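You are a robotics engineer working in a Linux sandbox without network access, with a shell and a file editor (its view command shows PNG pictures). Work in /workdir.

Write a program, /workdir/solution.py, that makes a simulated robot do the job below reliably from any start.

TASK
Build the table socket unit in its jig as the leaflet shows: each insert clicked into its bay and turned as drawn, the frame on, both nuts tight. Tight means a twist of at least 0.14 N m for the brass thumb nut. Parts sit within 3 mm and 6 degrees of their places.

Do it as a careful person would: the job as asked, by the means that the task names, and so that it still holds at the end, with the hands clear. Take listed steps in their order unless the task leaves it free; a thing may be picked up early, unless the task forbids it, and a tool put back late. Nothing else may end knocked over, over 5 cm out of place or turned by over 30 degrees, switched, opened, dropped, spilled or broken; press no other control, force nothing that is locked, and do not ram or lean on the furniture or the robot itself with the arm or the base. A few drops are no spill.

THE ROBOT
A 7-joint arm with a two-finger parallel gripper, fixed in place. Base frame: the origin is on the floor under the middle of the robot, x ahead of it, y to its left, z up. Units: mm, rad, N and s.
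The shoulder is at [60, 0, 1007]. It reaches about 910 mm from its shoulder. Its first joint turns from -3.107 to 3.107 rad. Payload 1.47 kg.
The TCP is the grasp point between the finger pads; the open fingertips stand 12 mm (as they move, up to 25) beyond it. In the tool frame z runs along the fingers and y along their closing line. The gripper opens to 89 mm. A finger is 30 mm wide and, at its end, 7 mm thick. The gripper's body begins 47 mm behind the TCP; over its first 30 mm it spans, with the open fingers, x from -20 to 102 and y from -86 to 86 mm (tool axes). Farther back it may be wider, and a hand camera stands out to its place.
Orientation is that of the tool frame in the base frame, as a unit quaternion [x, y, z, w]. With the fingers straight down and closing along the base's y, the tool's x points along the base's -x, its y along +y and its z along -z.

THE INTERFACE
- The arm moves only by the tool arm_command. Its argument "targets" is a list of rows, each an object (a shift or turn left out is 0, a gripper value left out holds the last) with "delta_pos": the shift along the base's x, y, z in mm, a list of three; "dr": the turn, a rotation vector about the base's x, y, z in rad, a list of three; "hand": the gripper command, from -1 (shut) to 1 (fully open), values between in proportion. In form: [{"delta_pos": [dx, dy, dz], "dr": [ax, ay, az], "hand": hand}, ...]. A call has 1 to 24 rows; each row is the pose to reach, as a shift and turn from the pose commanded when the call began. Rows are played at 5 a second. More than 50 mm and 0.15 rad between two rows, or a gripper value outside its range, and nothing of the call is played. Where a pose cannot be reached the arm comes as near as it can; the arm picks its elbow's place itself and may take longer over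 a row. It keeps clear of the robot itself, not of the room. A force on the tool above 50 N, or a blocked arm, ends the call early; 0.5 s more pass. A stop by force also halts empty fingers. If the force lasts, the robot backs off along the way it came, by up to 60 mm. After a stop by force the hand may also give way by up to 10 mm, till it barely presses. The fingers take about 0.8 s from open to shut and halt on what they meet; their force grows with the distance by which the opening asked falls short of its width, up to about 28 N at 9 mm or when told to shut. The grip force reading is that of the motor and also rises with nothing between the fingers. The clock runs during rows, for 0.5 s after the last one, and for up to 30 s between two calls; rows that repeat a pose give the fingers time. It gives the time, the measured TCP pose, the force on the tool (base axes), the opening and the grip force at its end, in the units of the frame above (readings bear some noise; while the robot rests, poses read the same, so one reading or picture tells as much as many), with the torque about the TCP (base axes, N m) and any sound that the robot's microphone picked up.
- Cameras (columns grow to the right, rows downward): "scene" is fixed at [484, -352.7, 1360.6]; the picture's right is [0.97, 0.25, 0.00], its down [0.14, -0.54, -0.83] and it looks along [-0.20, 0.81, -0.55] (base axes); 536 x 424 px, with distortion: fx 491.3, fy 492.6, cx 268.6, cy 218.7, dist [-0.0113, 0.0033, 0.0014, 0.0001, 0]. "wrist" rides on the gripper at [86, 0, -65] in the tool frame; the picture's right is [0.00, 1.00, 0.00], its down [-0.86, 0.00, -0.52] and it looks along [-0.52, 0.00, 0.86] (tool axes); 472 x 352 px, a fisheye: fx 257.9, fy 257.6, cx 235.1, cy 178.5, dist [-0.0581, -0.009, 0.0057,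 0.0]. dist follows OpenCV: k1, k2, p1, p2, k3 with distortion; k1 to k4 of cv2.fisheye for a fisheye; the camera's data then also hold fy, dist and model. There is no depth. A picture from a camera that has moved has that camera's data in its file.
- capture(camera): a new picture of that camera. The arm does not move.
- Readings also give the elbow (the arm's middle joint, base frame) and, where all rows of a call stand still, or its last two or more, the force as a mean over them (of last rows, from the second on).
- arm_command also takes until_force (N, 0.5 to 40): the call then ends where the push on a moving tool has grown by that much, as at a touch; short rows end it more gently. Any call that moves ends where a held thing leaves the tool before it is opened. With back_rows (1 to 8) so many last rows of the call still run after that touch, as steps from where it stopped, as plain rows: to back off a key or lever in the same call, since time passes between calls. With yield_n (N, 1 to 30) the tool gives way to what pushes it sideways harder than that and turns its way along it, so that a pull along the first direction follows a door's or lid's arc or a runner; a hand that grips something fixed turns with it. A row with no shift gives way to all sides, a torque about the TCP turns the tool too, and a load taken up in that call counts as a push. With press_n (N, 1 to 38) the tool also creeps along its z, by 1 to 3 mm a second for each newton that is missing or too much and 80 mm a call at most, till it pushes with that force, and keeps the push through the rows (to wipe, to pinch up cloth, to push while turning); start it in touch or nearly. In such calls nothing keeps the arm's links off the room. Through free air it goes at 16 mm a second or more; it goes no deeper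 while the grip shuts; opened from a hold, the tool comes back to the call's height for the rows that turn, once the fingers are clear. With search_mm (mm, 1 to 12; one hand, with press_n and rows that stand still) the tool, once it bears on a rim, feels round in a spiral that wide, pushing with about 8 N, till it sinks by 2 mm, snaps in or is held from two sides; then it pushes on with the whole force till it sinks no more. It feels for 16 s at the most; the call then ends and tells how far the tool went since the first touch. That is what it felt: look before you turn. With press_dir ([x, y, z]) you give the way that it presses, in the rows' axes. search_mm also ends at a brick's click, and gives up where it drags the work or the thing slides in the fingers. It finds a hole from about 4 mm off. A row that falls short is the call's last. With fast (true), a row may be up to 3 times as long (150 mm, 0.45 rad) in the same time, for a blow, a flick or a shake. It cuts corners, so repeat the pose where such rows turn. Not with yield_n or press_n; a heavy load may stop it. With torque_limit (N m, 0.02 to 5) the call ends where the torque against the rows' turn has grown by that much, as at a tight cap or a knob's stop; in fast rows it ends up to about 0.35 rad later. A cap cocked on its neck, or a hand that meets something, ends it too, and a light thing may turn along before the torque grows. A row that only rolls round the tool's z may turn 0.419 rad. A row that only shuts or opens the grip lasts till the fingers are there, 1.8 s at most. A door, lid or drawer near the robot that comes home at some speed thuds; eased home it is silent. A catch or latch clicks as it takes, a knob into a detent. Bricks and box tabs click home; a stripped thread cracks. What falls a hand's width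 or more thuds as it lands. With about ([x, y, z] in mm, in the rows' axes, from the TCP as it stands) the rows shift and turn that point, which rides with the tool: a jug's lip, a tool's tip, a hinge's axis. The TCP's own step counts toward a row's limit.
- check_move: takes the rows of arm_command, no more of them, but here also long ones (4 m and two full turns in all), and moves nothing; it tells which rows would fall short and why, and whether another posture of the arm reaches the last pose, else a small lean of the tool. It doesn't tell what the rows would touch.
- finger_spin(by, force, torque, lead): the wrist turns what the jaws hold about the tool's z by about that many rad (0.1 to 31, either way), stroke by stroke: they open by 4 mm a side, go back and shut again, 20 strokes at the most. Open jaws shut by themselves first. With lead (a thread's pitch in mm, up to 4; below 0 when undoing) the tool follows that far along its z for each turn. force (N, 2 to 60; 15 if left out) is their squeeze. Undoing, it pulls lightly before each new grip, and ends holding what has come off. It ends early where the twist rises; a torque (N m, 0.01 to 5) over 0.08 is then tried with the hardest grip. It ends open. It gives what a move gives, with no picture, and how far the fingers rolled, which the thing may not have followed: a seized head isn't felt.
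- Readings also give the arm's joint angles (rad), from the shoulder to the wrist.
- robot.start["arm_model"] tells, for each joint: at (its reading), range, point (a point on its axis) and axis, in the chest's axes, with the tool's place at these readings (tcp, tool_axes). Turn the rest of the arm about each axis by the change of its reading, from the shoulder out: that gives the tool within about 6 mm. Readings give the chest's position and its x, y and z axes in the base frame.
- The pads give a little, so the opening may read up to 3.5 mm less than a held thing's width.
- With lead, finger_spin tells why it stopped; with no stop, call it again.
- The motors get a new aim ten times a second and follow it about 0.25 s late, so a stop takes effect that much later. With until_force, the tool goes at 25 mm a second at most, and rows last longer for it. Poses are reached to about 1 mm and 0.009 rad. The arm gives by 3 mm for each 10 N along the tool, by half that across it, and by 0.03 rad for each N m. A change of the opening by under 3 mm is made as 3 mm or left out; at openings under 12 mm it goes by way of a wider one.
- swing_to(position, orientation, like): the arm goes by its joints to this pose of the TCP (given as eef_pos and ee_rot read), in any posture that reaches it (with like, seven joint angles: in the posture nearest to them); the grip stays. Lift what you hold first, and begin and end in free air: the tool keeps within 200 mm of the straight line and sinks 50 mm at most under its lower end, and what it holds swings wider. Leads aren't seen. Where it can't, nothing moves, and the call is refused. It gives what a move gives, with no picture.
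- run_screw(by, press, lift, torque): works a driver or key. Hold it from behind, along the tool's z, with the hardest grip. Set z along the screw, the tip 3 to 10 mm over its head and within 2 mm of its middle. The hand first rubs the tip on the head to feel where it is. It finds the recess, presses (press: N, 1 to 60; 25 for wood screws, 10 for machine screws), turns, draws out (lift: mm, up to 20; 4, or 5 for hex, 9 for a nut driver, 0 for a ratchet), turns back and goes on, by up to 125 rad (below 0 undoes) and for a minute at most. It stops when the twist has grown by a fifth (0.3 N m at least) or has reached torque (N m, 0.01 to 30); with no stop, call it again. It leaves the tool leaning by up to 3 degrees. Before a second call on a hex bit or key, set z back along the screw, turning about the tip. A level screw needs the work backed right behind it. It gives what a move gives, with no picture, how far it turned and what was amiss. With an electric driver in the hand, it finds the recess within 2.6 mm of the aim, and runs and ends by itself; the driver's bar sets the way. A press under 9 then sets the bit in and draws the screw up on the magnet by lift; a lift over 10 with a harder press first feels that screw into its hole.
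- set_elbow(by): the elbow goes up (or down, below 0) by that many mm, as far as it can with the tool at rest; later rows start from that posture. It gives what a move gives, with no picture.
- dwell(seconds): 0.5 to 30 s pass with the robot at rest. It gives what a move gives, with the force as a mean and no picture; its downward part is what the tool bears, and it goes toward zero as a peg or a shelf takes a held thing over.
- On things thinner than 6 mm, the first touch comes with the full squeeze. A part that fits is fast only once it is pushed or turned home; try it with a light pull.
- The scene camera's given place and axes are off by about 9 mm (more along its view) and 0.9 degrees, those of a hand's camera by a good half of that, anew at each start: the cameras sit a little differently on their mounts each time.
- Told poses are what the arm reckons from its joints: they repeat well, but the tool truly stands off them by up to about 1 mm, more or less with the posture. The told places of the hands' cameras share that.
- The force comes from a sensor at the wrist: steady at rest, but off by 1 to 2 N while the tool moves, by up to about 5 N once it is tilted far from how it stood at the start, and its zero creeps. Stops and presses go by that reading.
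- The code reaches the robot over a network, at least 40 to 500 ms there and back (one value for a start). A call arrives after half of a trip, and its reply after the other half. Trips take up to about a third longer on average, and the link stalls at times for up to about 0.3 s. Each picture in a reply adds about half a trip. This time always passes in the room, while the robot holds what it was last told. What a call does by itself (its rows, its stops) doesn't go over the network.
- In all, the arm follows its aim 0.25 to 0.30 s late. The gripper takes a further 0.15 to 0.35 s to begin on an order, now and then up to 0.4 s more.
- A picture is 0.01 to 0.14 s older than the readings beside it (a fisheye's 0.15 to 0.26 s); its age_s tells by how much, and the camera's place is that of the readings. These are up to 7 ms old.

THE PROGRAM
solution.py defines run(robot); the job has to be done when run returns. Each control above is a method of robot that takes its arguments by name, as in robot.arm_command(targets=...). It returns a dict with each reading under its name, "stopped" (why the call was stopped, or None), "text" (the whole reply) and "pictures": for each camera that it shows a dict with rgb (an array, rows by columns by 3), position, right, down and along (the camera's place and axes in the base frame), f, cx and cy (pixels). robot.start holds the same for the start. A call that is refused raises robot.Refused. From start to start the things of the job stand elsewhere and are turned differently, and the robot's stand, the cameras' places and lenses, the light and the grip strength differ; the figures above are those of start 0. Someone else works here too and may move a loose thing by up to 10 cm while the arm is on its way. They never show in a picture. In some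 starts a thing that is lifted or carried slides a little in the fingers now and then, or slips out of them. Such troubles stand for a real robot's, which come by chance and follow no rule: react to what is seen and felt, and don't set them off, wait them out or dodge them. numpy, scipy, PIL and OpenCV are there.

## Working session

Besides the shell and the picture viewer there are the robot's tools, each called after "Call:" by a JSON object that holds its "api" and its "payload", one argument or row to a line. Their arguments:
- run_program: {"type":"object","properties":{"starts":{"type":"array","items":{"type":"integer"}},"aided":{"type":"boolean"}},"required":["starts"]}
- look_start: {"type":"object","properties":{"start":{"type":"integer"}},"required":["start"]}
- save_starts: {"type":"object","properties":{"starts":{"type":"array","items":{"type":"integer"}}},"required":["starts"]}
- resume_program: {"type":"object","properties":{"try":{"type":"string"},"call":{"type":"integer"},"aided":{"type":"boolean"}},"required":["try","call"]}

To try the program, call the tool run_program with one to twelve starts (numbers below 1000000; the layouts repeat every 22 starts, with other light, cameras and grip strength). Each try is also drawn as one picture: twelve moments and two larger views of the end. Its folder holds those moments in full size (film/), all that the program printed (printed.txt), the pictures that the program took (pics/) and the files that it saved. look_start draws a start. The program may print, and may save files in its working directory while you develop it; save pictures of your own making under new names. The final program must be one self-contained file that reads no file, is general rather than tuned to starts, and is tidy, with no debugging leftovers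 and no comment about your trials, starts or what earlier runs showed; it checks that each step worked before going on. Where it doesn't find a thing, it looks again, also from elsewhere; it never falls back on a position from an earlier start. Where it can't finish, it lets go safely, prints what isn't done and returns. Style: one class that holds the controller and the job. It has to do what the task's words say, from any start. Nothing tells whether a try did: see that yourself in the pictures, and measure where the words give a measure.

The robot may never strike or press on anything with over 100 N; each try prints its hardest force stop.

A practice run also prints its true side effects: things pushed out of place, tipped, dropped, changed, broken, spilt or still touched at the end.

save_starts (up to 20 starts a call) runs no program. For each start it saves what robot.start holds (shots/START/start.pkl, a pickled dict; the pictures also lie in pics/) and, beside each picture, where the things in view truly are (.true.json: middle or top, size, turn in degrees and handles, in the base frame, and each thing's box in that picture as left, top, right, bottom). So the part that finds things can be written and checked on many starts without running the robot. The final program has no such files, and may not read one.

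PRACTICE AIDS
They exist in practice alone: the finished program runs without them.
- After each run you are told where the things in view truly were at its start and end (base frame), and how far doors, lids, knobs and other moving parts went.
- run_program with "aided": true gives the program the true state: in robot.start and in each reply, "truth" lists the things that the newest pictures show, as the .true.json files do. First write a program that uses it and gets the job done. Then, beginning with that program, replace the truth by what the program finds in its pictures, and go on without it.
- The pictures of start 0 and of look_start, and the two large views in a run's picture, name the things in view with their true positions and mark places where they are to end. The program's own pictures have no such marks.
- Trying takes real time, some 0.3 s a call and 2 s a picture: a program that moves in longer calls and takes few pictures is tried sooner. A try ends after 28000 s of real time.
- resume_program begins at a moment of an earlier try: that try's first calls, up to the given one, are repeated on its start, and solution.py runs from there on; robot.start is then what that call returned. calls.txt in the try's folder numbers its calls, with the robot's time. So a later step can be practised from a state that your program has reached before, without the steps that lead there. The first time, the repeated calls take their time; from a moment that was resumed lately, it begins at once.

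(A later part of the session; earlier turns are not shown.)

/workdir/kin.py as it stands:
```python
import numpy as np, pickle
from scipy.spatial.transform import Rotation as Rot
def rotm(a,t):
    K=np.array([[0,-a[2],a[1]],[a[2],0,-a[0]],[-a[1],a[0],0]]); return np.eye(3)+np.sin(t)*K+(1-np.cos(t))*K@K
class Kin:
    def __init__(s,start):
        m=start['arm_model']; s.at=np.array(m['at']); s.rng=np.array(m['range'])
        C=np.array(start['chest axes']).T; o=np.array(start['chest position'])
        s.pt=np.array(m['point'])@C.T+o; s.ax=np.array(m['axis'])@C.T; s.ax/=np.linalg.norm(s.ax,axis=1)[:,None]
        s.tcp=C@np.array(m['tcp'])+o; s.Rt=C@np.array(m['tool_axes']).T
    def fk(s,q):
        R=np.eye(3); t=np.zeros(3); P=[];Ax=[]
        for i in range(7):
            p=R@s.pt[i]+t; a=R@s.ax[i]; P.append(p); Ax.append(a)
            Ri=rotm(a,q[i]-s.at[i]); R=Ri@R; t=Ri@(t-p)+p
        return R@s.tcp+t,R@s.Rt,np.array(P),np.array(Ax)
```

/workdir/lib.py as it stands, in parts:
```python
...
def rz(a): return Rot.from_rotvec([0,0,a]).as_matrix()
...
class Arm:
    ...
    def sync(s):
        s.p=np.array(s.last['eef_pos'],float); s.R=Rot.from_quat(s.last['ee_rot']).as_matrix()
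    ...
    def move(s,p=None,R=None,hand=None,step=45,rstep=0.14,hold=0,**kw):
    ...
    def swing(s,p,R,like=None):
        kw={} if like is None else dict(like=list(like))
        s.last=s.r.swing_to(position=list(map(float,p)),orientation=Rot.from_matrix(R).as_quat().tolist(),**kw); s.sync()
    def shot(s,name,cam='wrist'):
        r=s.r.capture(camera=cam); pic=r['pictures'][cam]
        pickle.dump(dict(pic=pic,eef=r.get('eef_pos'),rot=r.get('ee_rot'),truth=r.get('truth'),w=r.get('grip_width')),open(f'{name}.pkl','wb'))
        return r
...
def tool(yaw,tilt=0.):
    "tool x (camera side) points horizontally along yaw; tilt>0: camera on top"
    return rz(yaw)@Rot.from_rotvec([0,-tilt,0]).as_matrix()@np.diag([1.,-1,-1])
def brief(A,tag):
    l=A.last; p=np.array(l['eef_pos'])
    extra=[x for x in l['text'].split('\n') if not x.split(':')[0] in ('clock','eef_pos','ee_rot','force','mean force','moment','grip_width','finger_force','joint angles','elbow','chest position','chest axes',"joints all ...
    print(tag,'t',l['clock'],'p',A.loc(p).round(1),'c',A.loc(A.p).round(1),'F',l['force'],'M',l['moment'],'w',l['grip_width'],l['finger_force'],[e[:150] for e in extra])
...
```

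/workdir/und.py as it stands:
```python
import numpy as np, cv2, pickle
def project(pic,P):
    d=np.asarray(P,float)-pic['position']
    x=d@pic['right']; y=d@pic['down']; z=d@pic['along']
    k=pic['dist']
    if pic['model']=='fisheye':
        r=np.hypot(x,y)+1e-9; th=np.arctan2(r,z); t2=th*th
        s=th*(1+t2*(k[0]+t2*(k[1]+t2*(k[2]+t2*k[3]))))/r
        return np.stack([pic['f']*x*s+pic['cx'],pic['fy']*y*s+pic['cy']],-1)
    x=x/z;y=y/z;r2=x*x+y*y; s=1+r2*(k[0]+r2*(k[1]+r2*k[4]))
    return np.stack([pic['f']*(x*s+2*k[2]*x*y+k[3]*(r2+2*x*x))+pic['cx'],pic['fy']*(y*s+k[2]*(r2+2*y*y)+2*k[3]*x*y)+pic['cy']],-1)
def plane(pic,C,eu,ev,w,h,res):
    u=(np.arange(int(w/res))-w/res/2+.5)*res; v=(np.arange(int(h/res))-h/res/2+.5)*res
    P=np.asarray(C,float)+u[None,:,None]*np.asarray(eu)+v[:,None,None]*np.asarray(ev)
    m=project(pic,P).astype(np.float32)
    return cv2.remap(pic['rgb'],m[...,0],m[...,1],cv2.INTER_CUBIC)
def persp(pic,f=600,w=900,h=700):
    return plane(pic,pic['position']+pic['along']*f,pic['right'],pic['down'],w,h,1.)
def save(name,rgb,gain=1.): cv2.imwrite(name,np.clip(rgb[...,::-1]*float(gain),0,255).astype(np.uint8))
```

Call:
{"api": "run_program", "payload": {
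  "starts": [6],
  "aided": true
}}

```text
start 6: the program ran to its end; ended at 53 s after 33 calls; force stops 0; side effects: none; picture: runs/009_start6/film.png
truly, at the start (base frame, mm): face frame middle [407.0, 314.0, 746.0], turned -23.0 degrees; white mains insert middle [226.0, 636.0, 756.0], turned -4.0 degrees; black charging insert middle [563.0, 179.0, 751.0], turned -63.0 degrees; blue network insert middle [330.0, 690.0, 751.0], turned 80.0 degrees; yellow video insert middle [534.0, 525.0, 751.0], turned -50.0 degrees; green audio insert middle [150.0, 550.0, 751.0], turned 96.0 degrees; red mains insert middle [687.0, 380.0, 756.0], turned 57.0 degrees; brass thumb nut middle [590.0, 446.0, 747.0], turned 79.0 degrees; brass thumb nut middle [527.0, 347.0, 747.0], turned -72.0 degrees; socket housing middle [435.0, 491.0, 773.0], turned -45.0 degrees
truly, at the end (base frame, mm): face frame middle [407.0, 314.0, 746.0], turned -23.0 degrees; white mains insert middle [383.0, 543.0, 775.0], turned -45.0 degrees; black charging insert middle [563.0, 179.0, 751.0], turned -63.0 degrees; blue network insert middle [330.0, 690.0, 751.0], turned 80.0 degrees; yellow video insert middle [534.0, 525.0, 751.0], turned -50.0 degrees; green audio insert middle [150.0, 550.0, 751.0], turned 96.0 degrees; red mains insert middle [687.0, 380.0, 756.0], turned 57.0 degrees; brass thumb nut middle [590.0, 446.0, 747.0], turned 79.0 degrees; brass thumb nut middle [527.0, 347.0, 747.0], turned -72.0 degrees; socket housing middle [434.0, 491.0, 773.0], turned -45.0 degrees

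{'name': 'white mains insert', 'centre': [226.0, 636.0, 756.0], 'size': [45.0, 45.0, 32.0], 'yaw': -4.0, 'tilt': 0, 'foot_top_z': [740.0, 772.0]}
grip t 11.0 p [-250.3  -45.2  786.2] c [-249.9  -45.5  786. ] F [0.3, 0.0, 0.1] M [0.01, 0.06, -0.01] w 44.8 27.3 []
down t 18.2 p [-72.5   0.6 806.5] c [-72.5   0.6 806.5] F [0.7, -0.9, 0.4] M [-0.04, -0.06, -0.03] w 44.8 28.0 ["stopped in row 10: the force on the tool changed by as much as was asked; the commanded pose now lies on the row's line, as far along as the tool got"]
press 10 t 20.1 p [-72.6   0.8 806.3] c [-72.5   0.6 806.5] F [-1.2, -3.5, 9.7] M [-0.13, 0.03, -0.11] w 44.8 28.0 []
press 14 t 22.0 p [-72.5   0.6 806.3] c [-72.5   0.6 806.5] F [-1.2, -3.5, 13.1] M [-0.12, 0.06, -0.1] w 44.8 27.6 []
press 18 t 23.9 p [-72.6   0.5 806.2] c [-72.5   0.6 806.5] F [-1.4, -3.6, 17.9] M [-0.15, 0.07, -0.05] w 44.8 27.8 []
press 22 t 25.8 p [-72.5   0.3 806.1] c [-72.5   0.6 806.5] F [-1.1, -2.6, 21.5] M [-0.13, 0.04, -0.05] w 44.8 27.9 []
press 26 t 27.7 p [-72.4   0.4 805. ] c [-72.5   0.6 806.5] F [-2.2, -5.0, 25.8] M [-0.25, 0.15, -0.03] w 44.8 28.1 ['heard: snap']
press 30 t 29.6 p [-72.3   0.2 804.8] c [-72.5   0.6 806.5] F [-1.8, -2.7, 28.6] M [-0.22, 0.14, -0.04] w 45.2 27.5 []
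pull t 30.9 p [-72.3   0.2 804.8] c [-72.5   0.6 810.5] F [-0.2, -0.5, 24.0] M [-0.13, 0.11, -0.04] w 45.2 27.4 []
pull t 32.3 p [-72.3   0.2 804.9] c [-72.5   0.6 814.5] F [1.8, 2.9, 18.0] M [-0.06, 0.08, -0.06] w 45.2 27.8 []
pull t 33.6 p [-72.2  -0.9 804.9] c [-72.5   0.6 818.5] F [2.2, 4.2, 12.2] M [0.04, -0.07, 0.05] w 44.8 27.6 []
pull t 34.9 p [-72.1  -1.1 804.9] c [-72.5   0.6 822.5] F [5.0, 7.1, 5.9] M [0.11, -0.08, 0.0] w 44.8 27.2 []
pull t 36.2 p [-72.1  -1.1 804.9] c [-72.5   0.6 826.5] F [4.9, 8.7, 0.5] M [0.28, -0.24, -0.03] w 44.8 27.4 []
pull t 37.5 p [-72.1  -1.4 805.2] c [-72.5   0.6 830.5] F [6.6, 12.0, -6.1] M [0.52, -0.5, -0.03] w 44.8 27.8 []
open t 39.9 p [-72.2  -1.1 805.1] c [-72.5   0.6 830.5] F [-0.1, -0.1, 0.0] M [0.01, -0.01, 0.01] w 62.4 0.1 []
{'name': 'green audio insert', 'centre': [150.0, 550.0, 751.0], 'size': [22.0, 45.0, 32.0], 'yaw': 96.0, 'tilt': 90, 'foot_top_z': [740.0, 762.0]}
{'name': 'green audio insert', 'centre': [150.0, 550.0, 751.0], 'size': [22.0, 45.0, 32.0], 'yaw': 96.0, 'tilt': 90, 'foot_top_z': [740.0, 762.0]}
x t 52.6 p [-243.3 -160.2  860.6] c [-242.8 -160.   860. ] F [-0.2, 0.0, -0.4] M [-0.01, -0.03, 0.0] w 62.4 0.0 []
[1.81, 0.445, -0.457, 1.819, 0.243, 0.937, 2.716]
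```

```bash
cd /workdir; python3 -c "
from und import *
d='runs/009_start6/'
def g(n): return cv2.resize(pickle.load(open(d+n+'.pkl','rb'))['pic']['rgb'],None,fx=1.15,fy=1.15,interpolation=cv2.INTER_CUBIC)
def h(n): return persp(pickle.load(open(d+n+'.pkl','rb'))['pic'],1000,543,400)
N=['green_hover','green_hover2','green_hover3']
save('tmp/a.png',np.vstack([np.hstack([g(n) for n in N]),np.hstack([h(n) for n in N])]),1.2)
"
```

```text
(no output)
```

View /workdir/tmp/a.png

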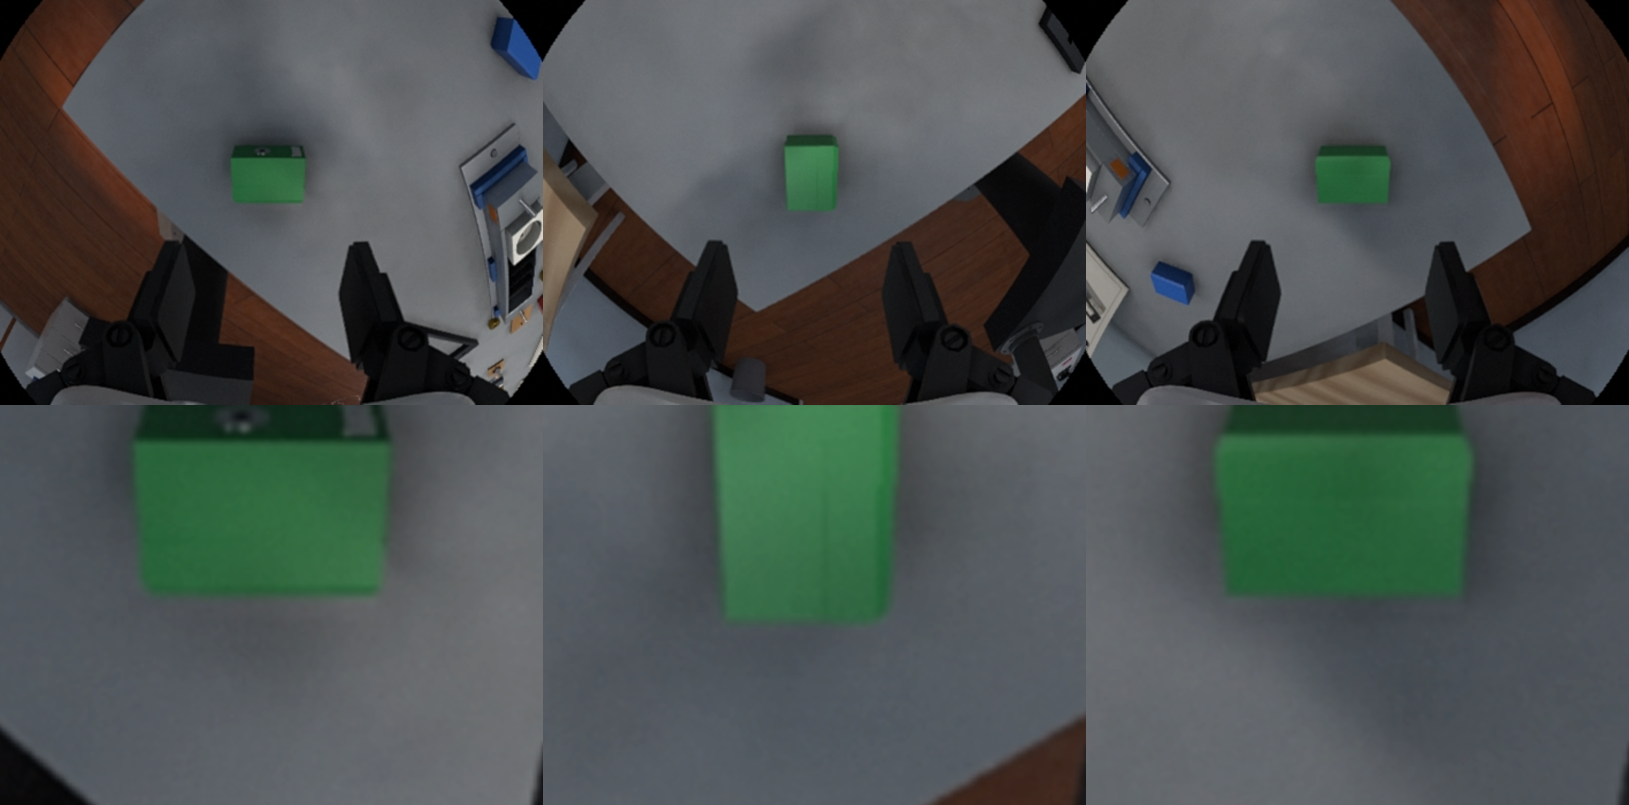

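```bash
cd /workdir; cat > solution.py <<'E'
import sys; sys.path.insert(0,'/workdir')
from lib import *
rad=np.radians
def run(robot):
    A=Arm(robot); Y=rad(-45); RH=rz(Y); H0=RH@[-40,655,0]
    H=lambda x,y,z:H0+RH@[x,y,z]
    A.loc=lambda p:RH.T@(p-H0)
    def still(n,**kw):
        A.last=robot.arm_command(targets=[{}]*n,**kw)
    def find(name,near=None):
        for cam in ('wrist','scene'):
            T=[t for t in robot.capture(camera=cam)['truth'] if t['name'].startswith(name)]
            if T:
                if near is not None: T.sort(key=lambda t:np.hypot(*(np.array(t['centre'])-near)[:2]))
                print(T[0]); return np.array(T[0]['centre'][:2]+[0.]),rad(T[0]['yaw'])
    # frame
    W,ya=find('face')
    A.swing(W+[0,0,850],tool(ya),[0.7,0.3,0,2,0,1,1.1]); A.shot('frame_hover')
    W,ya=find('face'); A.move(W+[0,0,830],tool(ya),hand=0.8)
    A.move(W+[0,0,764],hold=1); A.shot('frame_down')
    A.move(hand=-1); brief(A,'grip'); A.shot('frame_grip')
    A.move(W+[0,0,845]); A.move(H(0,0,845),tool(Y)); A.move(H(0,0,830),hold=2); A.shot('frame_over')
    for z in (824,821,818,815,810,805,798):
        A.move(H(0,0,z),until_force=8,step=1.5,hold=2); brief(A,'down %d'%z)
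        if A.last['stopped']: break
    A.shot('frame_on')
    A.move(hand=0.8,hold=3); A.move(A.p+[0,0,60],hold=2); A.sync(); A.shot('frame_after')
    # nut
    W,ya=find('brass',[527,347,0])
    A.move(W+[0,0,860],tool(Y),hand=0); A.move(W+[0,0,810],hold=2); A.shot('nut_hover')
    W,ya=find('brass',[527,347,0])
    A.move(W+[0,0,810]); A.move(W+[0,0,769],hold=1)
    A.move(hand=-1); brief(A,'grip'); A.shot('nut_grip')
    A.move(W+[0,0,845]); A.move(H(113,0,845)); A.move(H(113,0,836),hold=2); A.shot('nut_over'); brief(A,'over')
    A.move(H(113,0,815),until_force=4,step=1.5,hold=2); brief(A,'down')
    A.shot('nut_on')
    for k in range(4):
        A.last=robot.finger_spin(by=20,force=15,torque=0.2,lead=1.0); brief(A,'spin'); print(A.last['text']); A.shot('nut_spin%d'%k)
        if A.last['stopped']: break
    A.sync(); A.move(A.p+[0,0,50],hold=2); A.shot('nut_after'); find('brass',H(113,0,0))
    # green
    G,ya=find('green')
    def at(c,R,off): return c+R@np.array(off)
    R=tool(ya,rad(-35)); A.swing(G+[0,0,860],R,[1.4,0.3,0,2,0,1,-.3]); A.move(hand=0.5,hold=2); brief(A,'x'); A.shot('green_tilt')
E
```

```text
(no output)
```

Call:
{"api": "run_program", "payload": {
  "starts": [6],
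  "aided": true
}}

```text
start 6: the program ran to its end; ended at 212 s after 52 calls; force stops 0; side effects: none; picture: runs/010_start6/film.png
truly, at the start (base frame, mm): face frame middle [407.0, 314.0, 746.0], turned -23.0 degrees; white mains insert middle [226.0, 636.0, 756.0], turned -4.0 degrees; black charging insert middle [563.0, 179.0, 751.0], turned -63.0 degrees; blue network insert middle [330.0, 690.0, 751.0], turned 80.0 degrees; yellow video insert middle [534.0, 525.0, 751.0], turned -50.0 degrees; green audio insert middle [150.0, 550.0, 751.0], turned 96.0 degrees; red mains insert middle [687.0, 380.0, 756.0], turned 57.0 degrees; brass thumb nut middle [590.0, 446.0, 747.0], turned 79.0 degrees; brass thumb nut middle [527.0, 347.0, 747.0], turned -72.0 degrees; socket housing middle [435.0, 491.0, 773.0], turned -45.0 degrees
truly, at the end (base frame, mm): face frame middle [436.0, 492.0, 785.0], turned -45.0 degrees; white mains insert middle [226.0, 636.0, 756.0], turned -4.0 degrees; black charging insert middle [563.0, 179.0, 751.0], turned -63.0 degrees; blue network insert middle [330.0, 690.0, 751.0], turned 80.0 degrees; yellow video insert middle [534.0, 525.0, 751.0], turned -50.0 degrees; green audio insert middle [150.0, 550.0, 751.0], turned 96.0 degrees; red mains insert middle [687.0, 380.0, 756.0], turned 57.0 degrees; brass thumb nut middle [590.0, 446.0, 747.0], turned 79.0 degrees; brass thumb nut middle [514.0, 412.0, 798.0], turned -97.0 degrees; socket housing middle [435.0, 491.0, 773.0], turned -45.0 degrees
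 -0.1 826. ] c [112.6  -0.1 826. ] F [-0.2, 0.3, 0.5] M [-0.03, -0.02, 0.01] w 22.0 27.9 ["stopped in row 10: the force on the tool changed by as much as was asked; the commanded pose now lies on the row's line, as far along as the tool got"]
spin t 109.3 p [112.3  -0.4 824.6] c [112.6  -0.1 826. ] F [0.2, 0.0, 0.5] M [0.0, 0.03, 0.0] w 32.8 0.0 ['fingers rolled: 17.279', 'strokes: 7']
clock: 109.3
eef_pos: [514.0, 411.7, 824.6]
ee_rot: [-0.377, 0.926, 0.007, -0.004]
force: [0.2, 0.0, 0.5]
mean force: [0.0, 0.0, 0.33]
moment: [0.0, 0.03, 0.0]
grip_width: 32.8
finger_force: 0.0
joint angles: [0.995, 0.663, -0.335, 1.562, 0.269, 0.965, 2.939]
elbow: [193.9, 175.1, 1207.0]
chest position: [-0.0, 0.0, 1007.0]
chest axes: [[1.0, 0.0, 0.0], [0.0, 1.0, 0.0], [0.0, 0.0, 1.0]]
fingers rolled: 17.279
strokes: 7
spin t 169.6 p [112.5   0.6 822.7] c [112.6  -0.1 826. ] F [-0.5, -0.3, 0.1] M [0.03, -0.08, 0.0] w 33.5 0.0 ['fingers rolled: 15.708', 'strokes: 6']
clock: 169.6
eef_pos: [514.9, 412.3, 822.7]
ee_rot: [-0.372, 0.928, 0.008, 0.001]
force: [-0.5, -0.3, 0.1]
mean force: [-0.51, -0.18, 0.03]
moment: [0.03, -0.08, 0.0]
grip_width: 33.5
finger_force: 0.0
joint angles: [0.995, 0.66, -0.33, 1.576, 0.267, 0.942, 2.95]
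elbow: [194.0, 174.2, 1208.0]
chest position: [-0.0, 0.0, 1007.0]
chest axes: [[1.0, 0.0, 0.0], [0.0, 1.0, 0.0], [0.0, 0.0, 1.0]]
fingers rolled: 15.708
strokes: 6
spin t 204.6 p [112.2  -0.  821.4] c [112.6  -0.1 826. ] F [-0.7, -0.2, 0.1] M [0.03, -0.1, 0.0] w 33.5 0.1 ['fingers rolled: 4.957', 'strokes: 4', 'stopped: the twist at the wrist rose to the torque asked for']
clock: 204.6
eef_pos: [514.2, 412.1, 821.4]
ee_rot: [0.981, -0.194, -0.007, -0.003]
force: [-0.7, -0.2, 0.1]
mean force: [-0.65, -0.29, -0.02]
moment: [0.03, -0.1, 0.0]
grip_width: 33.5
finger_force: 0.1
joint angles: [0.7, 0.641, 0.04, 1.571, -0.012, 0.934, 1.131]
elbow: [224.9, 141.1, 1211.1]
chest position: [-0.0, 0.0, 1007.0]
chest axes: [[1.0, 0.0, 0.0], [0.0, 1.0, 0.0], [0.0, 0.0, 1.0]]
fingers rolled: 4.957
strokes: 4
stopped: the twist at the wrist rose to the torque asked for
{'name': 'brass thumb nut', 'centre': [514.0, 412.0, 798.0], 'size': [22.0, 22.0, 14.0], 'yaw': -97.0, 'tilt': 0, 'foot_top_z': [791.0, 805.0]}
{'name': 'green audio insert', 'centre': [150.0, 550.0, 751.0], 'size': [22.0, 45.0, 32.0], 'yaw': 96.0, 'tilt': 90, 'foot_top_z': [740.0, 762.0]}
x t 211.6 p [-242.8 -159.9  859.8] c [-243.4 -160.3  859.9] F [-0.4, 0.2, 0.0] M [-0.02, -0.04, 0.03] w 66.4 0.1 []
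```

```bash
cd /workdir; grep -E "^(grip|down|over) " runs/010_start6/printed.txt | cut -c1-150; python3 -c "
from und import *
d='runs/010_start6/'
def g(n): return cv2.resize(pickle.load(open(d+n+'.pkl','rb'))['pic']['rgb'],None,fx=1.15,fy=1.15,interpolation=cv2.INTER_CUBIC)
N=['frame_hover','frame_grip','frame_over','frame_after','nut_hover','nut_grip','nut_over','nut_spin2','green_tilt']
save('tmp/a.png',np.vstack([np.hstack([g(n) for n in N[i:i+3]]) for i in (0,3,6)]),1.3)
"
```

```text
grip t 10.2 p [ 105.5 -144.9  764.6] c [ 105.8 -145.2  764. ] F [-0.6, -0.7, 1.1] M [0.13, 0.25, 0.09] w 58.0 27.5 []
down 824 t 18.2 p [ -0.7   0.1 825.1] c [  0.   0. 824.] F [-0.2, -0.4, -1.0] M [0.07, -0.02, 0.01] w 58.0 27.2 []
down 821 t 19.7 p [ -0.9   0.1 821.9] c [  0.   0. 821.] F [-0.1, 0.0, -1.4] M [0.0, -0.01, 0.01] w 58.0 27.7 []
down 818 t 21.2 p [ -0.7   0.6 818.9] c [  0.   0. 818.] F [-0.1, 0.2, -1.3] M [-0.02, 0.0, 0.01] w 58.0 27.6 []
down 815 t 22.8 p [ -0.9   0.5 815.6] c [  0.   0. 815.] F [-0.1, 0.1, -1.0] M [-0.01, -0.01, 0.01] w 58.0 27.2 []
down 810 t 24.7 p [  0.    0.1 810.7] c [  0.   0. 810.] F [0.0, -0.1, -1.1] M [0.01, 0.0, 0.01] w 58.0 27.9 []
down 805 t 26.7 p [  0.    0.6 805.6] c [  0.   0. 805.] F [-0.5, -0.2, -1.0] M [0.04, -0.07, 0.0] w 58.0 27.7 []
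down 798 t 28.8 p [ -0.2   1.1 803.8] c [ -0.2   1.1 803.8] F [-0.3, -0.3, 0.3] M [0.11, 0.1, 0.02] w 58.0 27.4 ["stopped in row 7: the force on the t
grip t 40.9 p [167.3 -37.3 770.5] c [167.3 -37.  769. ] F [0.7, 0.2, 2.7] M [0.05, -0.09, -0.01] w 22.0 27.7 []
over t 44.8 p [112.7  -0.4 836.4] c [113.   0. 836.] F [0.2, 0.0, -0.6] M [0.0, 0.03, 0.0] w 22.0 28.1 []
down t 47.8 p [112.6  -0.1 826. ] c [112.6  -0.1 826. ] F [-0.2, 0.3, 0.5] M [-0.03, -0.02, 0.01] w 22.0 27.9 ["stopped in row 10: the force on the to
```

View /workdir/tmp/a.png

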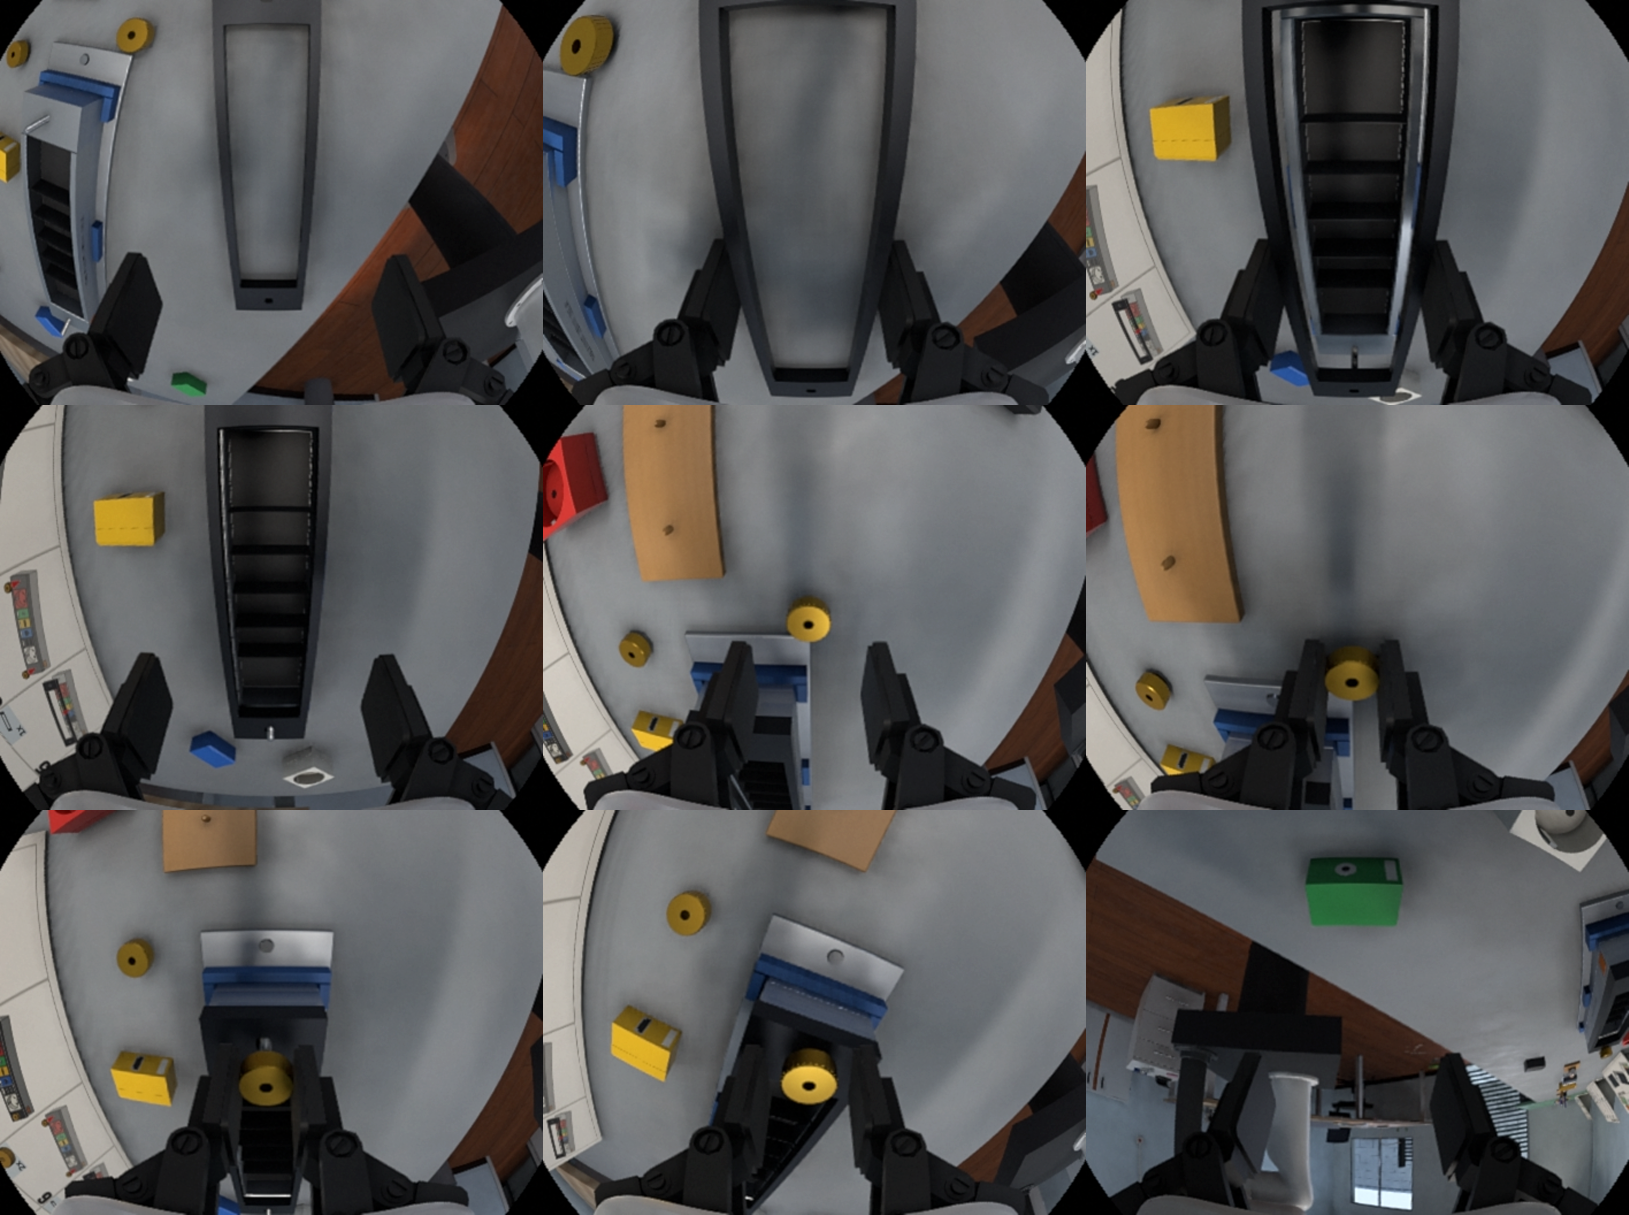

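```bash
cd /workdir; cat > coarse.py <<'E'
import numpy as np, cv2, pickle, json, time
from und import *
def find_jig(pic):
    rgb=pic['rgb'].astype(np.float32)+4
    rgb=cv2.GaussianBlur(rgb,(0,0),0.7)
    lg=np.log(rgb); lg-=np.median(lg.reshape(-1,3)-lg.reshape(-1,3).mean(1,keepdims=True),axis=0)*0
    lum=lg.mean(2); blue=np.clip((lg[...,2]-lg[...,0]-0.45)*3,0,1)*(lg[...,2]>lg[...,1]+0.15)
    res=3.; xs=np.arange(-200,1000,res); ys=np.arange(-900,900,res)
    X,Y=np.meshgrid(xs,ys); out=[]
    k=np.arange(-56,57)*res; U,V=np.meshgrid(k,k)
    for z in range(680,881,25):
        P=np.stack([X,Y,np.full_like(X,z)],-1); m=project(pic,P).astype(np.float32)
        m[(P-pic['position'])@pic['along']<50]=-9
        L=cv2.remap(lum,m[...,0],m[...,1],1,borderValue=float(np.median(lum)))
        m=project(pic,P-[0,0,25]).astype(np.float32); B=cv2.remap(blue.astype(np.float32),m[...,0],m[...,1],1)
        for yaw in np.radians(np.arange(0,180,4)):
            u=U*np.cos(yaw)+V*np.sin(yaw); v=-U*np.sin(yaw)+V*np.cos(yaw)
            f=lambda im,mask:cv2.filter2D(im,-1,(mask/mask.sum()).astype(np.float32))
            dark=f(L,(abs(u)<92)&(abs(v)<19))
            parts=[f(L,(abs(u-s*111)<11)&(abs(v)<24)) for s in (1,-1)]+[f(L,(abs(u)<92)&(abs(v-s*29)<4)) for s in (1,-1)]
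            c=np.clip(np.min(parts,0)-dark,0,1.2)
            b=np.minimum(f(B,(abs(abs(u)-122)<18)&(abs(v)<42))/0.06,1)
            s=c*(0.3+b); i=np.unravel_index(s.argmax(),s.shape); out.append((float(s[i]),X[i],Y[i],z,np.degrees(yaw)))
    out.sort(reverse=True); return out
if __name__=='__main__':
  for i in range(22):
    s=pickle.load(open(f'shots/{i}/start.pkl','rb')); t=time.time()
    o=find_jig(s['pictures']['scene'])
    H=[(t['centre'],t['yaw']) for c in('scene','wrist') for t in json.load(open(f'shots/{i}/pics/000_{c}.true.json'))['things'] if t['name']=='socket housing']
    far=[x for x in o if np.hypot(x[1]-o[0][1],x[2]-o[0][2])>200][:1]
    print(i,np.round(o[0],2).tolist(),'at780',np.round([x for x in o if x[3]==780][0],2).tolist(),H[:1],np.round(far,1).tolist(),round(time.time()-t,1))
E
python3 coarse.py
```

```text
Still running in the background as job /tmp/bash_jobs.1000/024e03bd342a (pid 1602).
```

```bash
cat /tmp/bash_jobs.1000/024e03bd342a/stdout; kill -- -$(cat /tmp/bash_jobs.1000/024e03bd342a/pid)
```

```text
(no output)
```

```bash
cd /workdir; cat > coarse.py <<'E'
import numpy as np, cv2, pickle, json, time
from und import *
def find_jig(pic,centre,span,heights,res=3.):
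    lg=np.log(cv2.GaussianBlur(pic['rgb'].astype(np.float32)+4,(0,0),0.6))
    lum=lg.mean(2); blue=(np.clip((lg[...,2]-lg[...,0]-0.45)*3,0,1)*(lg[...,2]>lg[...,1]+0.15)).astype(np.float32)
    n=int(span/res); k=np.arange(-n,n+1)*res; X,Y=np.meshgrid(k+centre[0],k+centre[1]); out=[]
    def top(im,z,fill):
        P=np.stack([X,Y,np.full_like(X,z)],-1); m=project(pic,P).astype(np.float32)
        m[(P-pic['position'])@pic['along']<50]=-9
        return cv2.remap(im,m[...,0],m[...,1],1,borderValue=fill)
    def mean(im,l,w,du=0,dv=0):
        return np.roll(cv2.blur(im,(int(l/res)|1,int(w/res)|1)),(-round(dv/res),-round(du/res)),(0,1))
    for z in heights:
        L0=top(lum,z,float(np.median(lum))); B0=top(blue,z-25,0)
        for yaw in range(0,180,4):
            M=cv2.getRotationMatrix2D((n,n),yaw,1)
            L=cv2.warpAffine(L0,M,L0.shape,borderMode=cv2.BORDER_REPLICATE); B=cv2.warpAffine(B0,M,L0.shape)
            rim=np.minimum(np.minimum(mean(L,20,46,111),mean(L,20,46,-111)),np.minimum(mean(L,184,8,0,28),mean(L,184,8,0,-28)))
            c=np.clip(rim-mean(L,184,38),0,1.2)
            b=np.minimum((mean(B,36,84,122)+mean(B,36,84,-122))/0.12,1)
            s=c*(0.3+b); j,i=np.unravel_index(s.argmax(),s.shape); a=np.radians(yaw); u,v=k[i],k[j]
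            out.append((float(s[j,i]),centre[0]+u*np.cos(a)-v*np.sin(a),centre[1]+u*np.sin(a)+v*np.cos(a),z,yaw))
    out.sort(reverse=True); return out
if __name__=='__main__':
  for i in range(22):
    s=pickle.load(open(f'shots/{i}/start.pkl','rb')); t=time.time()
    o=find_jig(s['pictures']['scene'],(350,100),750,range(705,856,25))
    H=[(t['centre'],t['yaw']) for c in('scene','wrist') for t in json.load(open(f'shots/{i}/pics/000_{c}.true.json'))['things'] if t['name']=='socket housing']
    far=[x for x in o if np.hypot(x[1]-o[0][1],x[2]-o[0][2])>250][:1]
    print(i,np.round(o[0],2).tolist(),'at780',np.round([x for x in o if x[3]==780][0],1).tolist(),H[:1],np.round(far,1).tolist(),round(time.time()-t,1),flush=True)
E
timeout 300 python3 coarse.py
```

```text
0 [1.56, 376.0, 433.55, 830.0, 136.0] at780 [1.6, 366.3, 505.5, 780.0, 136.0] [([364.0, 491.0, 773.0], -45.0)] [[0.5, 622.1, 730.9, 855.0, 92.0]] 3.8
1 [1.56, 539.49, 304.86, 705.0, 136.0] at780 [1.6, 454.4, 317.8, 780.0, 140.0] [([470.0, 315.0, 773.0], -45.0)] [[0.6, 949.6, 294.9, 805.0, 12.0]] 3.9
2 [1.56, 703.3, 40.29, 705.0, 92.0] at780 [1.6, 656.4, 107.3, 780.0, 88.0] [([655.0, 140.0, 773.0], -90.0)] [[0.3, 979.7, 83.8, 830.0, 144.0]] 4.2
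3 [1.56, 453.77, 354.29, 730.0, 136.0] at780 [1.6, 402.6, 366.1, 780.0, 136.0] [([400.0, 385.0, 773.0], -45.0)] [[0.4, 195.3, 343.1, 855.0, 108.0]] 4.1
4 [1.56, 551.42, 472.68, 730.0, 136.0] at780 [1.6, 487.7, 458.1, 780.0, 132.0] [([470.0, 456.0, 773.0], -45.0)] [[0.7, 847.7, 639.1, 830.0, 16.0]] 3.9
5 [1.53, 414.71, 525.46, 805.0, 136.0] at780 [1.5, 414.1, 559.4, 780.0, 136.0] [] [[0.3, 23.0, 791.4, 780.0, 104.0]] 3.8
6 [1.56, 448.25, 475.09, 780.0, 132.0] at780 [1.6, 448.3, 475.1, 780.0, 132.0] [([435.0, 491.0, 773.0], -45.0)] [[0.6, 699.0, 693.8, 830.0, 84.0]] 3.9
7 [1.56, 600.24, 240.82, 780.0, 92.0] at780 [1.6, 600.2, 240.8, 780.0, 92.0] [([605.0, 240.0, 773.0], -90.0)] [[0.5, 979.1, 88.3, 805.0, 152.0]] 4.0
8 [1.56, 429.66, 398.42, 730.0, 136.0] at780 [1.6, 378.6, 406.0, 780.0, 136.0] [([364.0, 421.0, 773.0], -45.0)] [[0.6, 953.0, 529.0, 730.0, 0.0]] 3.5
9 [1.56, 451.68, 352.13, 855.0, 136.0] at780 [1.6, 432.7, 420.7, 780.0, 132.0] [] [[0.6, 585.2, 958.7, 805.0, 108.0]] 3.1
10 [1.56, 391.27, 531.41, 730.0, 136.0] at780 [1.6, 338.8, 520.6, 780.0, 140.0] [] [[0.9, 1122.8, -78.6, 805.0, 148.0]] 3.1
11 [1.56, 415.3, 491.52, 705.0, 136.0] at780 [1.6, 358.2, 498.9, 780.0, 132.0] [([364.0, 491.0, 773.0], -45.0)] [[0.3, 1073.4, -675.7, 780.0, 88.0]] 3.2
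12 [1.56, 351.52, 498.9, 730.0, 136.0] at780 [1.6, 305.1, 485.4, 780.0, 136.0] [([293.0, 491.0, 773.0], -45.0)] [[0.5, 730.2, 733.3, 755.0, 16.0]] 3.0
13 [1.56, 366.33, 501.28, 755.0, 136.0] at780 [1.6, 338.7, 502.9, 780.0, 136.0] [([293.0, 491.0, 773.0], -45.0)] [[0.7, 732.0, -531.6, 805.0, 120.0]] 3.1
14 [1.56, 429.74, 515.11, 780.0, 136.0] at780 [1.6, 429.7, 515.1, 780.0, 136.0] [] [[0.5, 761.8, 807.9, 730.0, 16.0]] 3.2
15 [1.56, 397.66, 408.47, 830.0, 136.0] at780 [1.6, 389.2, 482.4, 780.0, 132.0] [([400.0, 456.0, 773.0], -45.0)] [[0.7, 130.0, 716.5, 805.0, 112.0]] 3.7
16 [1.53, 273.01, 499.65, 755.0, 136.0] at780 [1.5, 279.7, 480.7, 780.0, 136.0] [] [[0.5, 6.2, 827.8, 705.0, 80.0]] 3.1
17 [1.56, 475.05, 350.42, 705.0, 136.0] at780 [1.6, 406.8, 370.4, 780.0, 136.0] [([400.0, 385.0, 773.0], -45.0)] [[0.6, 884.6, 540.4, 705.0, 4.0]] 3.1
18 [1.56, 393.34, 412.64, 830.0, 136.0] at780 [1.6, 392.7, 450.8, 780.0, 136.0] [([400.0, 456.0, 773.0], -45.0)] [[0.4, 181.2, 662.9, 855.0, 80.0]] 3.1
19 [1.56, 785.85, 30.75, 705.0, 88.0] at780 [1.6, 718.8, 87.1, 780.0, 88.0] [] [[0.5, 623.7, 241.0, 805.0, 12.0]] 2.9
20 [1.56, 474.76, 488.32, 705.0, 136.0] at780 [1.6, 389.8, 497.4, 780.0, 140.0] [([364.0, 491.0, 773.0], -45.0)] [[0.7, 878.0, 740.7, 730.0, 8.0]] 3.4
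21 [1.56, 483.99, 446.05, 705.0, 136.0] at780 [1.6, 401.2, 451.0, 780.0, 136.0] [] [[0.6, 823.9, 712.9, 755.0, 12.0]] 3.7
```

```bash
cd /workdir; cat > ik.py <<'E'
import numpy as np, pickle, json, time
from kin import Kin
from lib import tool
def spin(axis,angle):
    "batch rotation matrices about one axis"
    K=np.cross(np.eye(3),axis)
    a=np.asarray(angle)[...,None,None]
    return np.eye(3)+np.sin(a)*K+(1-np.cos(a))*(K@K)
def forward(K,q):
    R=np.broadcast_to(np.eye(3),(len(q),3,3)); t=np.zeros((len(q),3)); P=[];A=[]
    for i in range(7):
        p=R@K.pt[i]+t; P.append(p); A.append(R@K.ax[i])
        R=R@spin(K.ax[i],q[:,i]-K.at[i]); t=p-R@K.pt[i]
    return R@K.tcp+t,R@K.Rt,np.stack(P,1),np.stack(A,1)
def solve(K,P,R):
    az=np.arctan2(P[:,1]-K.pt[0,1],P[:,0]-K.pt[0,0]); yaw=np.arctan2(R[:,0,1],-R[:,1,1])
    q=np.tile([0,0.6,0,1.7,0,0.9,0.],(len(P),1)); q[:,0]=az; q[:,6]=(az-yaw+np.pi)%(2*np.pi)-np.pi
    free=[0,1,3,4,5,6]
    for it in range(30):
        p,r,J,A=forward(K,q)
        e=np.hstack([(P-p)/250,0.5*np.cross(r,R,axis=1).sum(2)])
        M=np.concatenate([np.cross(A,p[:,None]-J)/250,A],2)[:,free]
        d=np.linalg.solve(M@M.transpose(0,2,1)+0.003*np.eye(6),M@e[...,None])[...,0]
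        q[:,free]+=d*np.minimum(1,0.3/(abs(d).max(1,keepdims=True)+1e-9))
        q[:,3]=np.maximum(q[:,3],0.55)
    return q,np.linalg.norm(e,axis=1)*250,J
if __name__=='__main__':
  for i in range(22):
    s=pickle.load(open(f'shots/{i}/start.pkl','rb')); K=Kin(s); th={}
    for c in ('scene','wrist'):
        for t in json.load(open(f'shots/{i}/pics/000_{c}.true.json'))['things']: th[(t['name'],tuple(t['centre']))]=t
    for t in th.values():
        if not any(k in t['name'] for k in('insert','thumb','frame')): continue
        c=np.array(t['centre']); r=np.hypot(c[0]-60,c[1])
        if r<690: continue
        cand=[(k,tl) for tl in range(-35,60,5) for k in range(4)]
        R=np.array([tool(np.radians(t['yaw']+90*k),np.radians(tl)) for k,tl in cand]); P=c+[0,0,3]-R[:,:,2]*23.5
        q,e,J=solve(K,P,R)
        ok=[(cand[j],round(q[j,3],2),round(q[j,5],2),round(q[j,6],2)) for j in np.argsort([abs(x[1]) for x in cand],kind='stable') if e[j]<1 and q[j,3]>0.7]
        print(i,t['name'][:6],round(r),'rel yaw',round((t['yaw']-np.degrees(np.arctan2(c[1],c[0]-60)))%90),len(ok),[tuple(map(lambda v:v if isinstance(v,tuple) else float(v),o)) for o in ok[:2]])
E
time python3 ik.py
```

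```text
0 green  694 rel yaw 5 49 [((0, 0), 1.02, 1.09, 1.48), ((1, 0), 1.02, 1.09, -0.09)]
1 blue n 698 rel yaw 8 48 [((0, 0), 0.98, 1.11, -0.14), ((1, 0), 0.98, 1.11, -1.71)]
2 white  694 rel yaw 48 44 [((0, 0), 1.02, 1.1, -2.42), ((1, 0), 1.02, 1.1, 2.3)]
2 blue n 768 rel yaw 37 25 [((3, -15), 0.74, 0.99, 2.35), ((1, 15), 0.74, 0.99, -0.79)]
2 yellow 826 rel yaw 23 8 [((0, -30), 0.76, 0.66, 2.46), ((2, 30), 0.76, 0.66, -0.68)]
3 yellow 746 rel yaw 84 16 [((0, -10), 0.95, 0.92, -3.01), ((2, 10), 0.95, 0.92, 0.13)]
4 yellow 726 rel yaw 44 36 [((0, -5), 0.83, 1.11, -2.28), ((1, -5), 0.84, 1.1, 2.33)]
4 brass  690 rel yaw 29 46 [((0, 0), 1.06, 1.07, -0.5), ((1, 0), 1.06, 1.07, -2.07)]
5 white  777 rel yaw 57 20 [((3, -20), 0.9, 0.83, -2.35), ((1, 20), 0.9, 0.83, 0.79)]
5 brass  740 rel yaw 50 32 [((0, -10), 0.81, 1.06, 2.16), ((3, -10), 0.89, 1.0, -2.34)]
6 blue n 741 rel yaw 11 16 [((2, -10), 1.0, 0.9, 2.91), ((0, 10), 1.0, 0.9, -0.23)]
6 yellow 707 rel yaw 82 43 [((0, 0), 0.86, 1.16, 1.71), ((1, 0), 0.86, 1.16, 0.14)]
6 red ma 733 rel yaw 26 34 [((2, -5), 0.79, 1.11, 2.66), ((0, 5), 0.79, 1.12, -0.48)]
6 brass  693 rel yaw 39 44 [((0, 0), 1.03, 1.08, -0.68), ((1, 0), 1.03, 1.08, -2.25)]
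7 white  710 rel yaw 67 40 [((0, 0), 0.82, 1.19, -2.74), ((1, 0), 0.82, 1.19, 1.97)]
7 blue n 750 rel yaw 21 24 [((0, -10), 0.87, 0.97, 2.72), ((2, 10), 0.87, 0.97, -0.42)]
7 green  747 rel yaw 23 28 [((2, -10), 0.89, 0.97, 2.67), ((0, 10), 0.89, 0.97, -0.47)]
9 blue n 759 rel yaw 45 28 [((1, -15), 0.78, 1.01, -2.18), ((2, -15), 0.79, 1.0, 2.2)]
9 red ma 718 rel yaw 31 36 [((0, -5), 0.88, 1.12, -2.05), ((1, -5), 0.98, 1.04, 2.57)]
10 yellow 694 rel yaw 90 49 [((0, 0), 1.02, 1.09, -3.13), ((1, 0), 1.02, 1.09, 1.58)]
10 green  823 rel yaw 67 8 [((3, -30), 0.8, 0.64, -2.44), ((1, 30), 0.8, 0.64, 0.7)]
10 brass  718 rel yaw 82 32 [((0, -5), 1.01, 0.99, -3.0), ((1, -5), 0.75, 1.2, 1.64)]
11 yellow 747 rel yaw 38 30 [((0, -10), 0.8, 1.04, 2.38), ((2, 10), 0.8, 1.04, -0.76)]
12 blue n 726 rel yaw 34 36 [((0, -5), 0.87, 1.08, 2.51), ((3, -5), 0.78, 1.15, -2.11)]
13 green  774 rel yaw 78 14 [((3, -15), 0.85, 0.87, -2.89), ((1, 15), 0.85, 0.87, 0.26)]
14 white  708 rel yaw 85 41 [((0, 0), 0.86, 1.17, 1.66), ((1, 0), 0.86, 1.17, 0.09)]
14 brass  709 rel yaw 69 40 [((0, 0), 0.84, 1.17, -1.2), ((1, 0), 0.84, 1.17, -2.77)]
15 green  750 rel yaw 22 26 [((3, -10), 0.85, 0.98, 2.7), ((1, 10), 0.85, 0.98, -0.44)]
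15 brass  720 rel yaw 80 33 [((2, -5), 0.99, 1.0, -2.96), ((3, -5), 0.71, 1.21, 1.68)]
16 yellow 709 rel yaw 65 40 [((0, 0), 0.84, 1.17, -1.13), ((1, 0), 0.84, 1.17, -2.7)]
17 black  735 rel yaw 81 18 [((2, -5), 0.8, 1.09, -2.98), ((0, 5), 0.8, 1.09, 0.16)]
18 yellow 716 rel yaw 52 40 [((0, 0), 0.72, 1.23, -0.91), ((1, 0), 0.72, 1.23, -2.48)]
18 green  699 rel yaw 6 47 [((0, 0), 0.96, 1.12, -1.68), ((1, 0), 0.96, 1.12, 3.03)]
18 brass  721 rel yaw 20 36 [((1, -5), 0.78, 1.16, -1.86), ((2, -5), 0.97, 1.02, 2.76)]
19 white  739 rel yaw 45 32 [((1, -10), 0.87, 1.04, -2.25), ((2, -10), 0.87, 1.04, 2.25)]
19 yellow 816 rel yaw 65 8 [((2, -30), 0.88, 0.62, -2.38), ((0, 30), 0.88, 0.62, 0.76)]
20 yellow 693 rel yaw 47 44 [((0, 0), 1.03, 1.09, 0.75), ((1, 0), 1.03, 1.09, -0.83)]
21 yellow 767 rel yaw 57 24 [((0, -15), 0.81, 0.94, -2.44), ((2, 15), 0.81, 0.94, 0.71)]
21 red ma 709 rel yaw 81 42 [((0, 0), 0.84, 1.18, -2.98), ((1, 0), 0.84, 1.18, 1.74)]
21 brass  713 rel yaw 28 40 [((0, 0), 0.78, 1.19, 1.07), ((1, 0), 0.78, 1.19, -0.5)]
real	0m1.416s
user	0m1.379s
sys	0m0.053s
```

```bash
cd /workdir; cat > solution.py <<'E'
import sys; sys.path.insert(0,'/workdir')
from lib import *
from coarse import find_jig
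from ik import solve
from kin import Kin
rad=np.radians
def run(robot):
    A=Arm(robot); K=Kin(robot.start); things={}
    def note(tr):
        for t in tr or []:
            k=t['name']
            if 'thumb' in k:
                old=[x for x in things if 'thumb' in x and np.hypot(*(np.array(things[x]['centre'])-t['centre'])[:2])<5]
                k=old[0] if old else k+str(sum('thumb' in x for x in things))
            things[k]=t
    pickle.dump(robot.start['pictures']['scene'],open('scene.pkl','wb'))
    note(robot.start['truth'])
    o=find_jig(robot.start['pictures']['scene'],(350,100),750,[780])[0]
    Y=rad(-45) if abs(o[4]-135)<20 else rad(-90); RH=rz(Y); H0=np.array([o[1],o[2],740.])
    H=lambda x,y,z:H0+RH@[x,y,z]
    def go(p,R,name):
        q,e,J=solve(K,np.array([p]),np.array([R]))
        try: A.swing(p,R,q[0].tolist())
        except robot.Refused as ex: print('refused',name,ex); return
        A.move(p,R,hold=2); r=A.shot(name); note(r['truth']); print(name,(np.array(A.last['eef_pos'])-p).round(1),np.round(q[0],2),A.last['joint angles'],A.last['stopped'])
    for n,x in (('s1',40),('s0',-220),('s2',300)):
        go(H(x,-130,280),tool(Y+rad(90),rad(31)),n)
    if 'socket housing' in things: H0[:2]=things['socket housing']['centre'][:2]
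    A.move(H(0,-50,200),tool(Y+rad(90)))
    go(H(0,-20,150),tool(Y+rad(90)),'c0')
    go(H(50,0,135),tool(Y+rad(0)),'c1')
    go(H(0,0,135),tool(Y+rad(-55)),'c2')
    go(H(-50,0,135),tool(Y+rad(180)),'c3')
    A.move(A.p+[0,0,50])
    for k in sorted(things,key=lambda k:(RH.T@things[k]['centre'])[0]):
        t=things[k]
        if not any(s in k for s in('insert','thumb','frame')): continue
        c=np.array(t['centre']); rng=np.random.default_rng(int(c[0]))
        cand=[(j,tl) for tl in (0,10,-10,20,-20,30,-30,40) for j in rng.permutation(4)]
        R=np.array([tool(rad(t['yaw']+90*j),rad(tl)) for j,tl in cand]); P=np.array([c+[0,0,95]]*len(cand))
        q,e,J=solve(K,P,R)
        for j in range(len(cand)):
            cam=RH.T@(P[j]+R[j]@[110,0,-65]-H0); side=max((RH.T@(P[j]+R[j]@[0,s*90,-50]-H0))[1] for s in(1,-1)); w=RH.T@(P[j]-R[j][:,2]*247-H0)
            if e[j]<1 and q[j,3]>0.75 and abs(q[j,6])<2.8 and (max(cam[1],side,w[1]-50)<185 or (min(abs(cam[0]),abs(w[0]))>300 and max(cam[1],side)<300)):
                A.move(np.r_[A.p[:2],880]); go(P[j],R[j],'p_'+k.replace(' ','_')); break
        else: print('no view',k)
    pickle.dump(things,open('things.pkl','wb'))
E
```

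```text
(no output)
```

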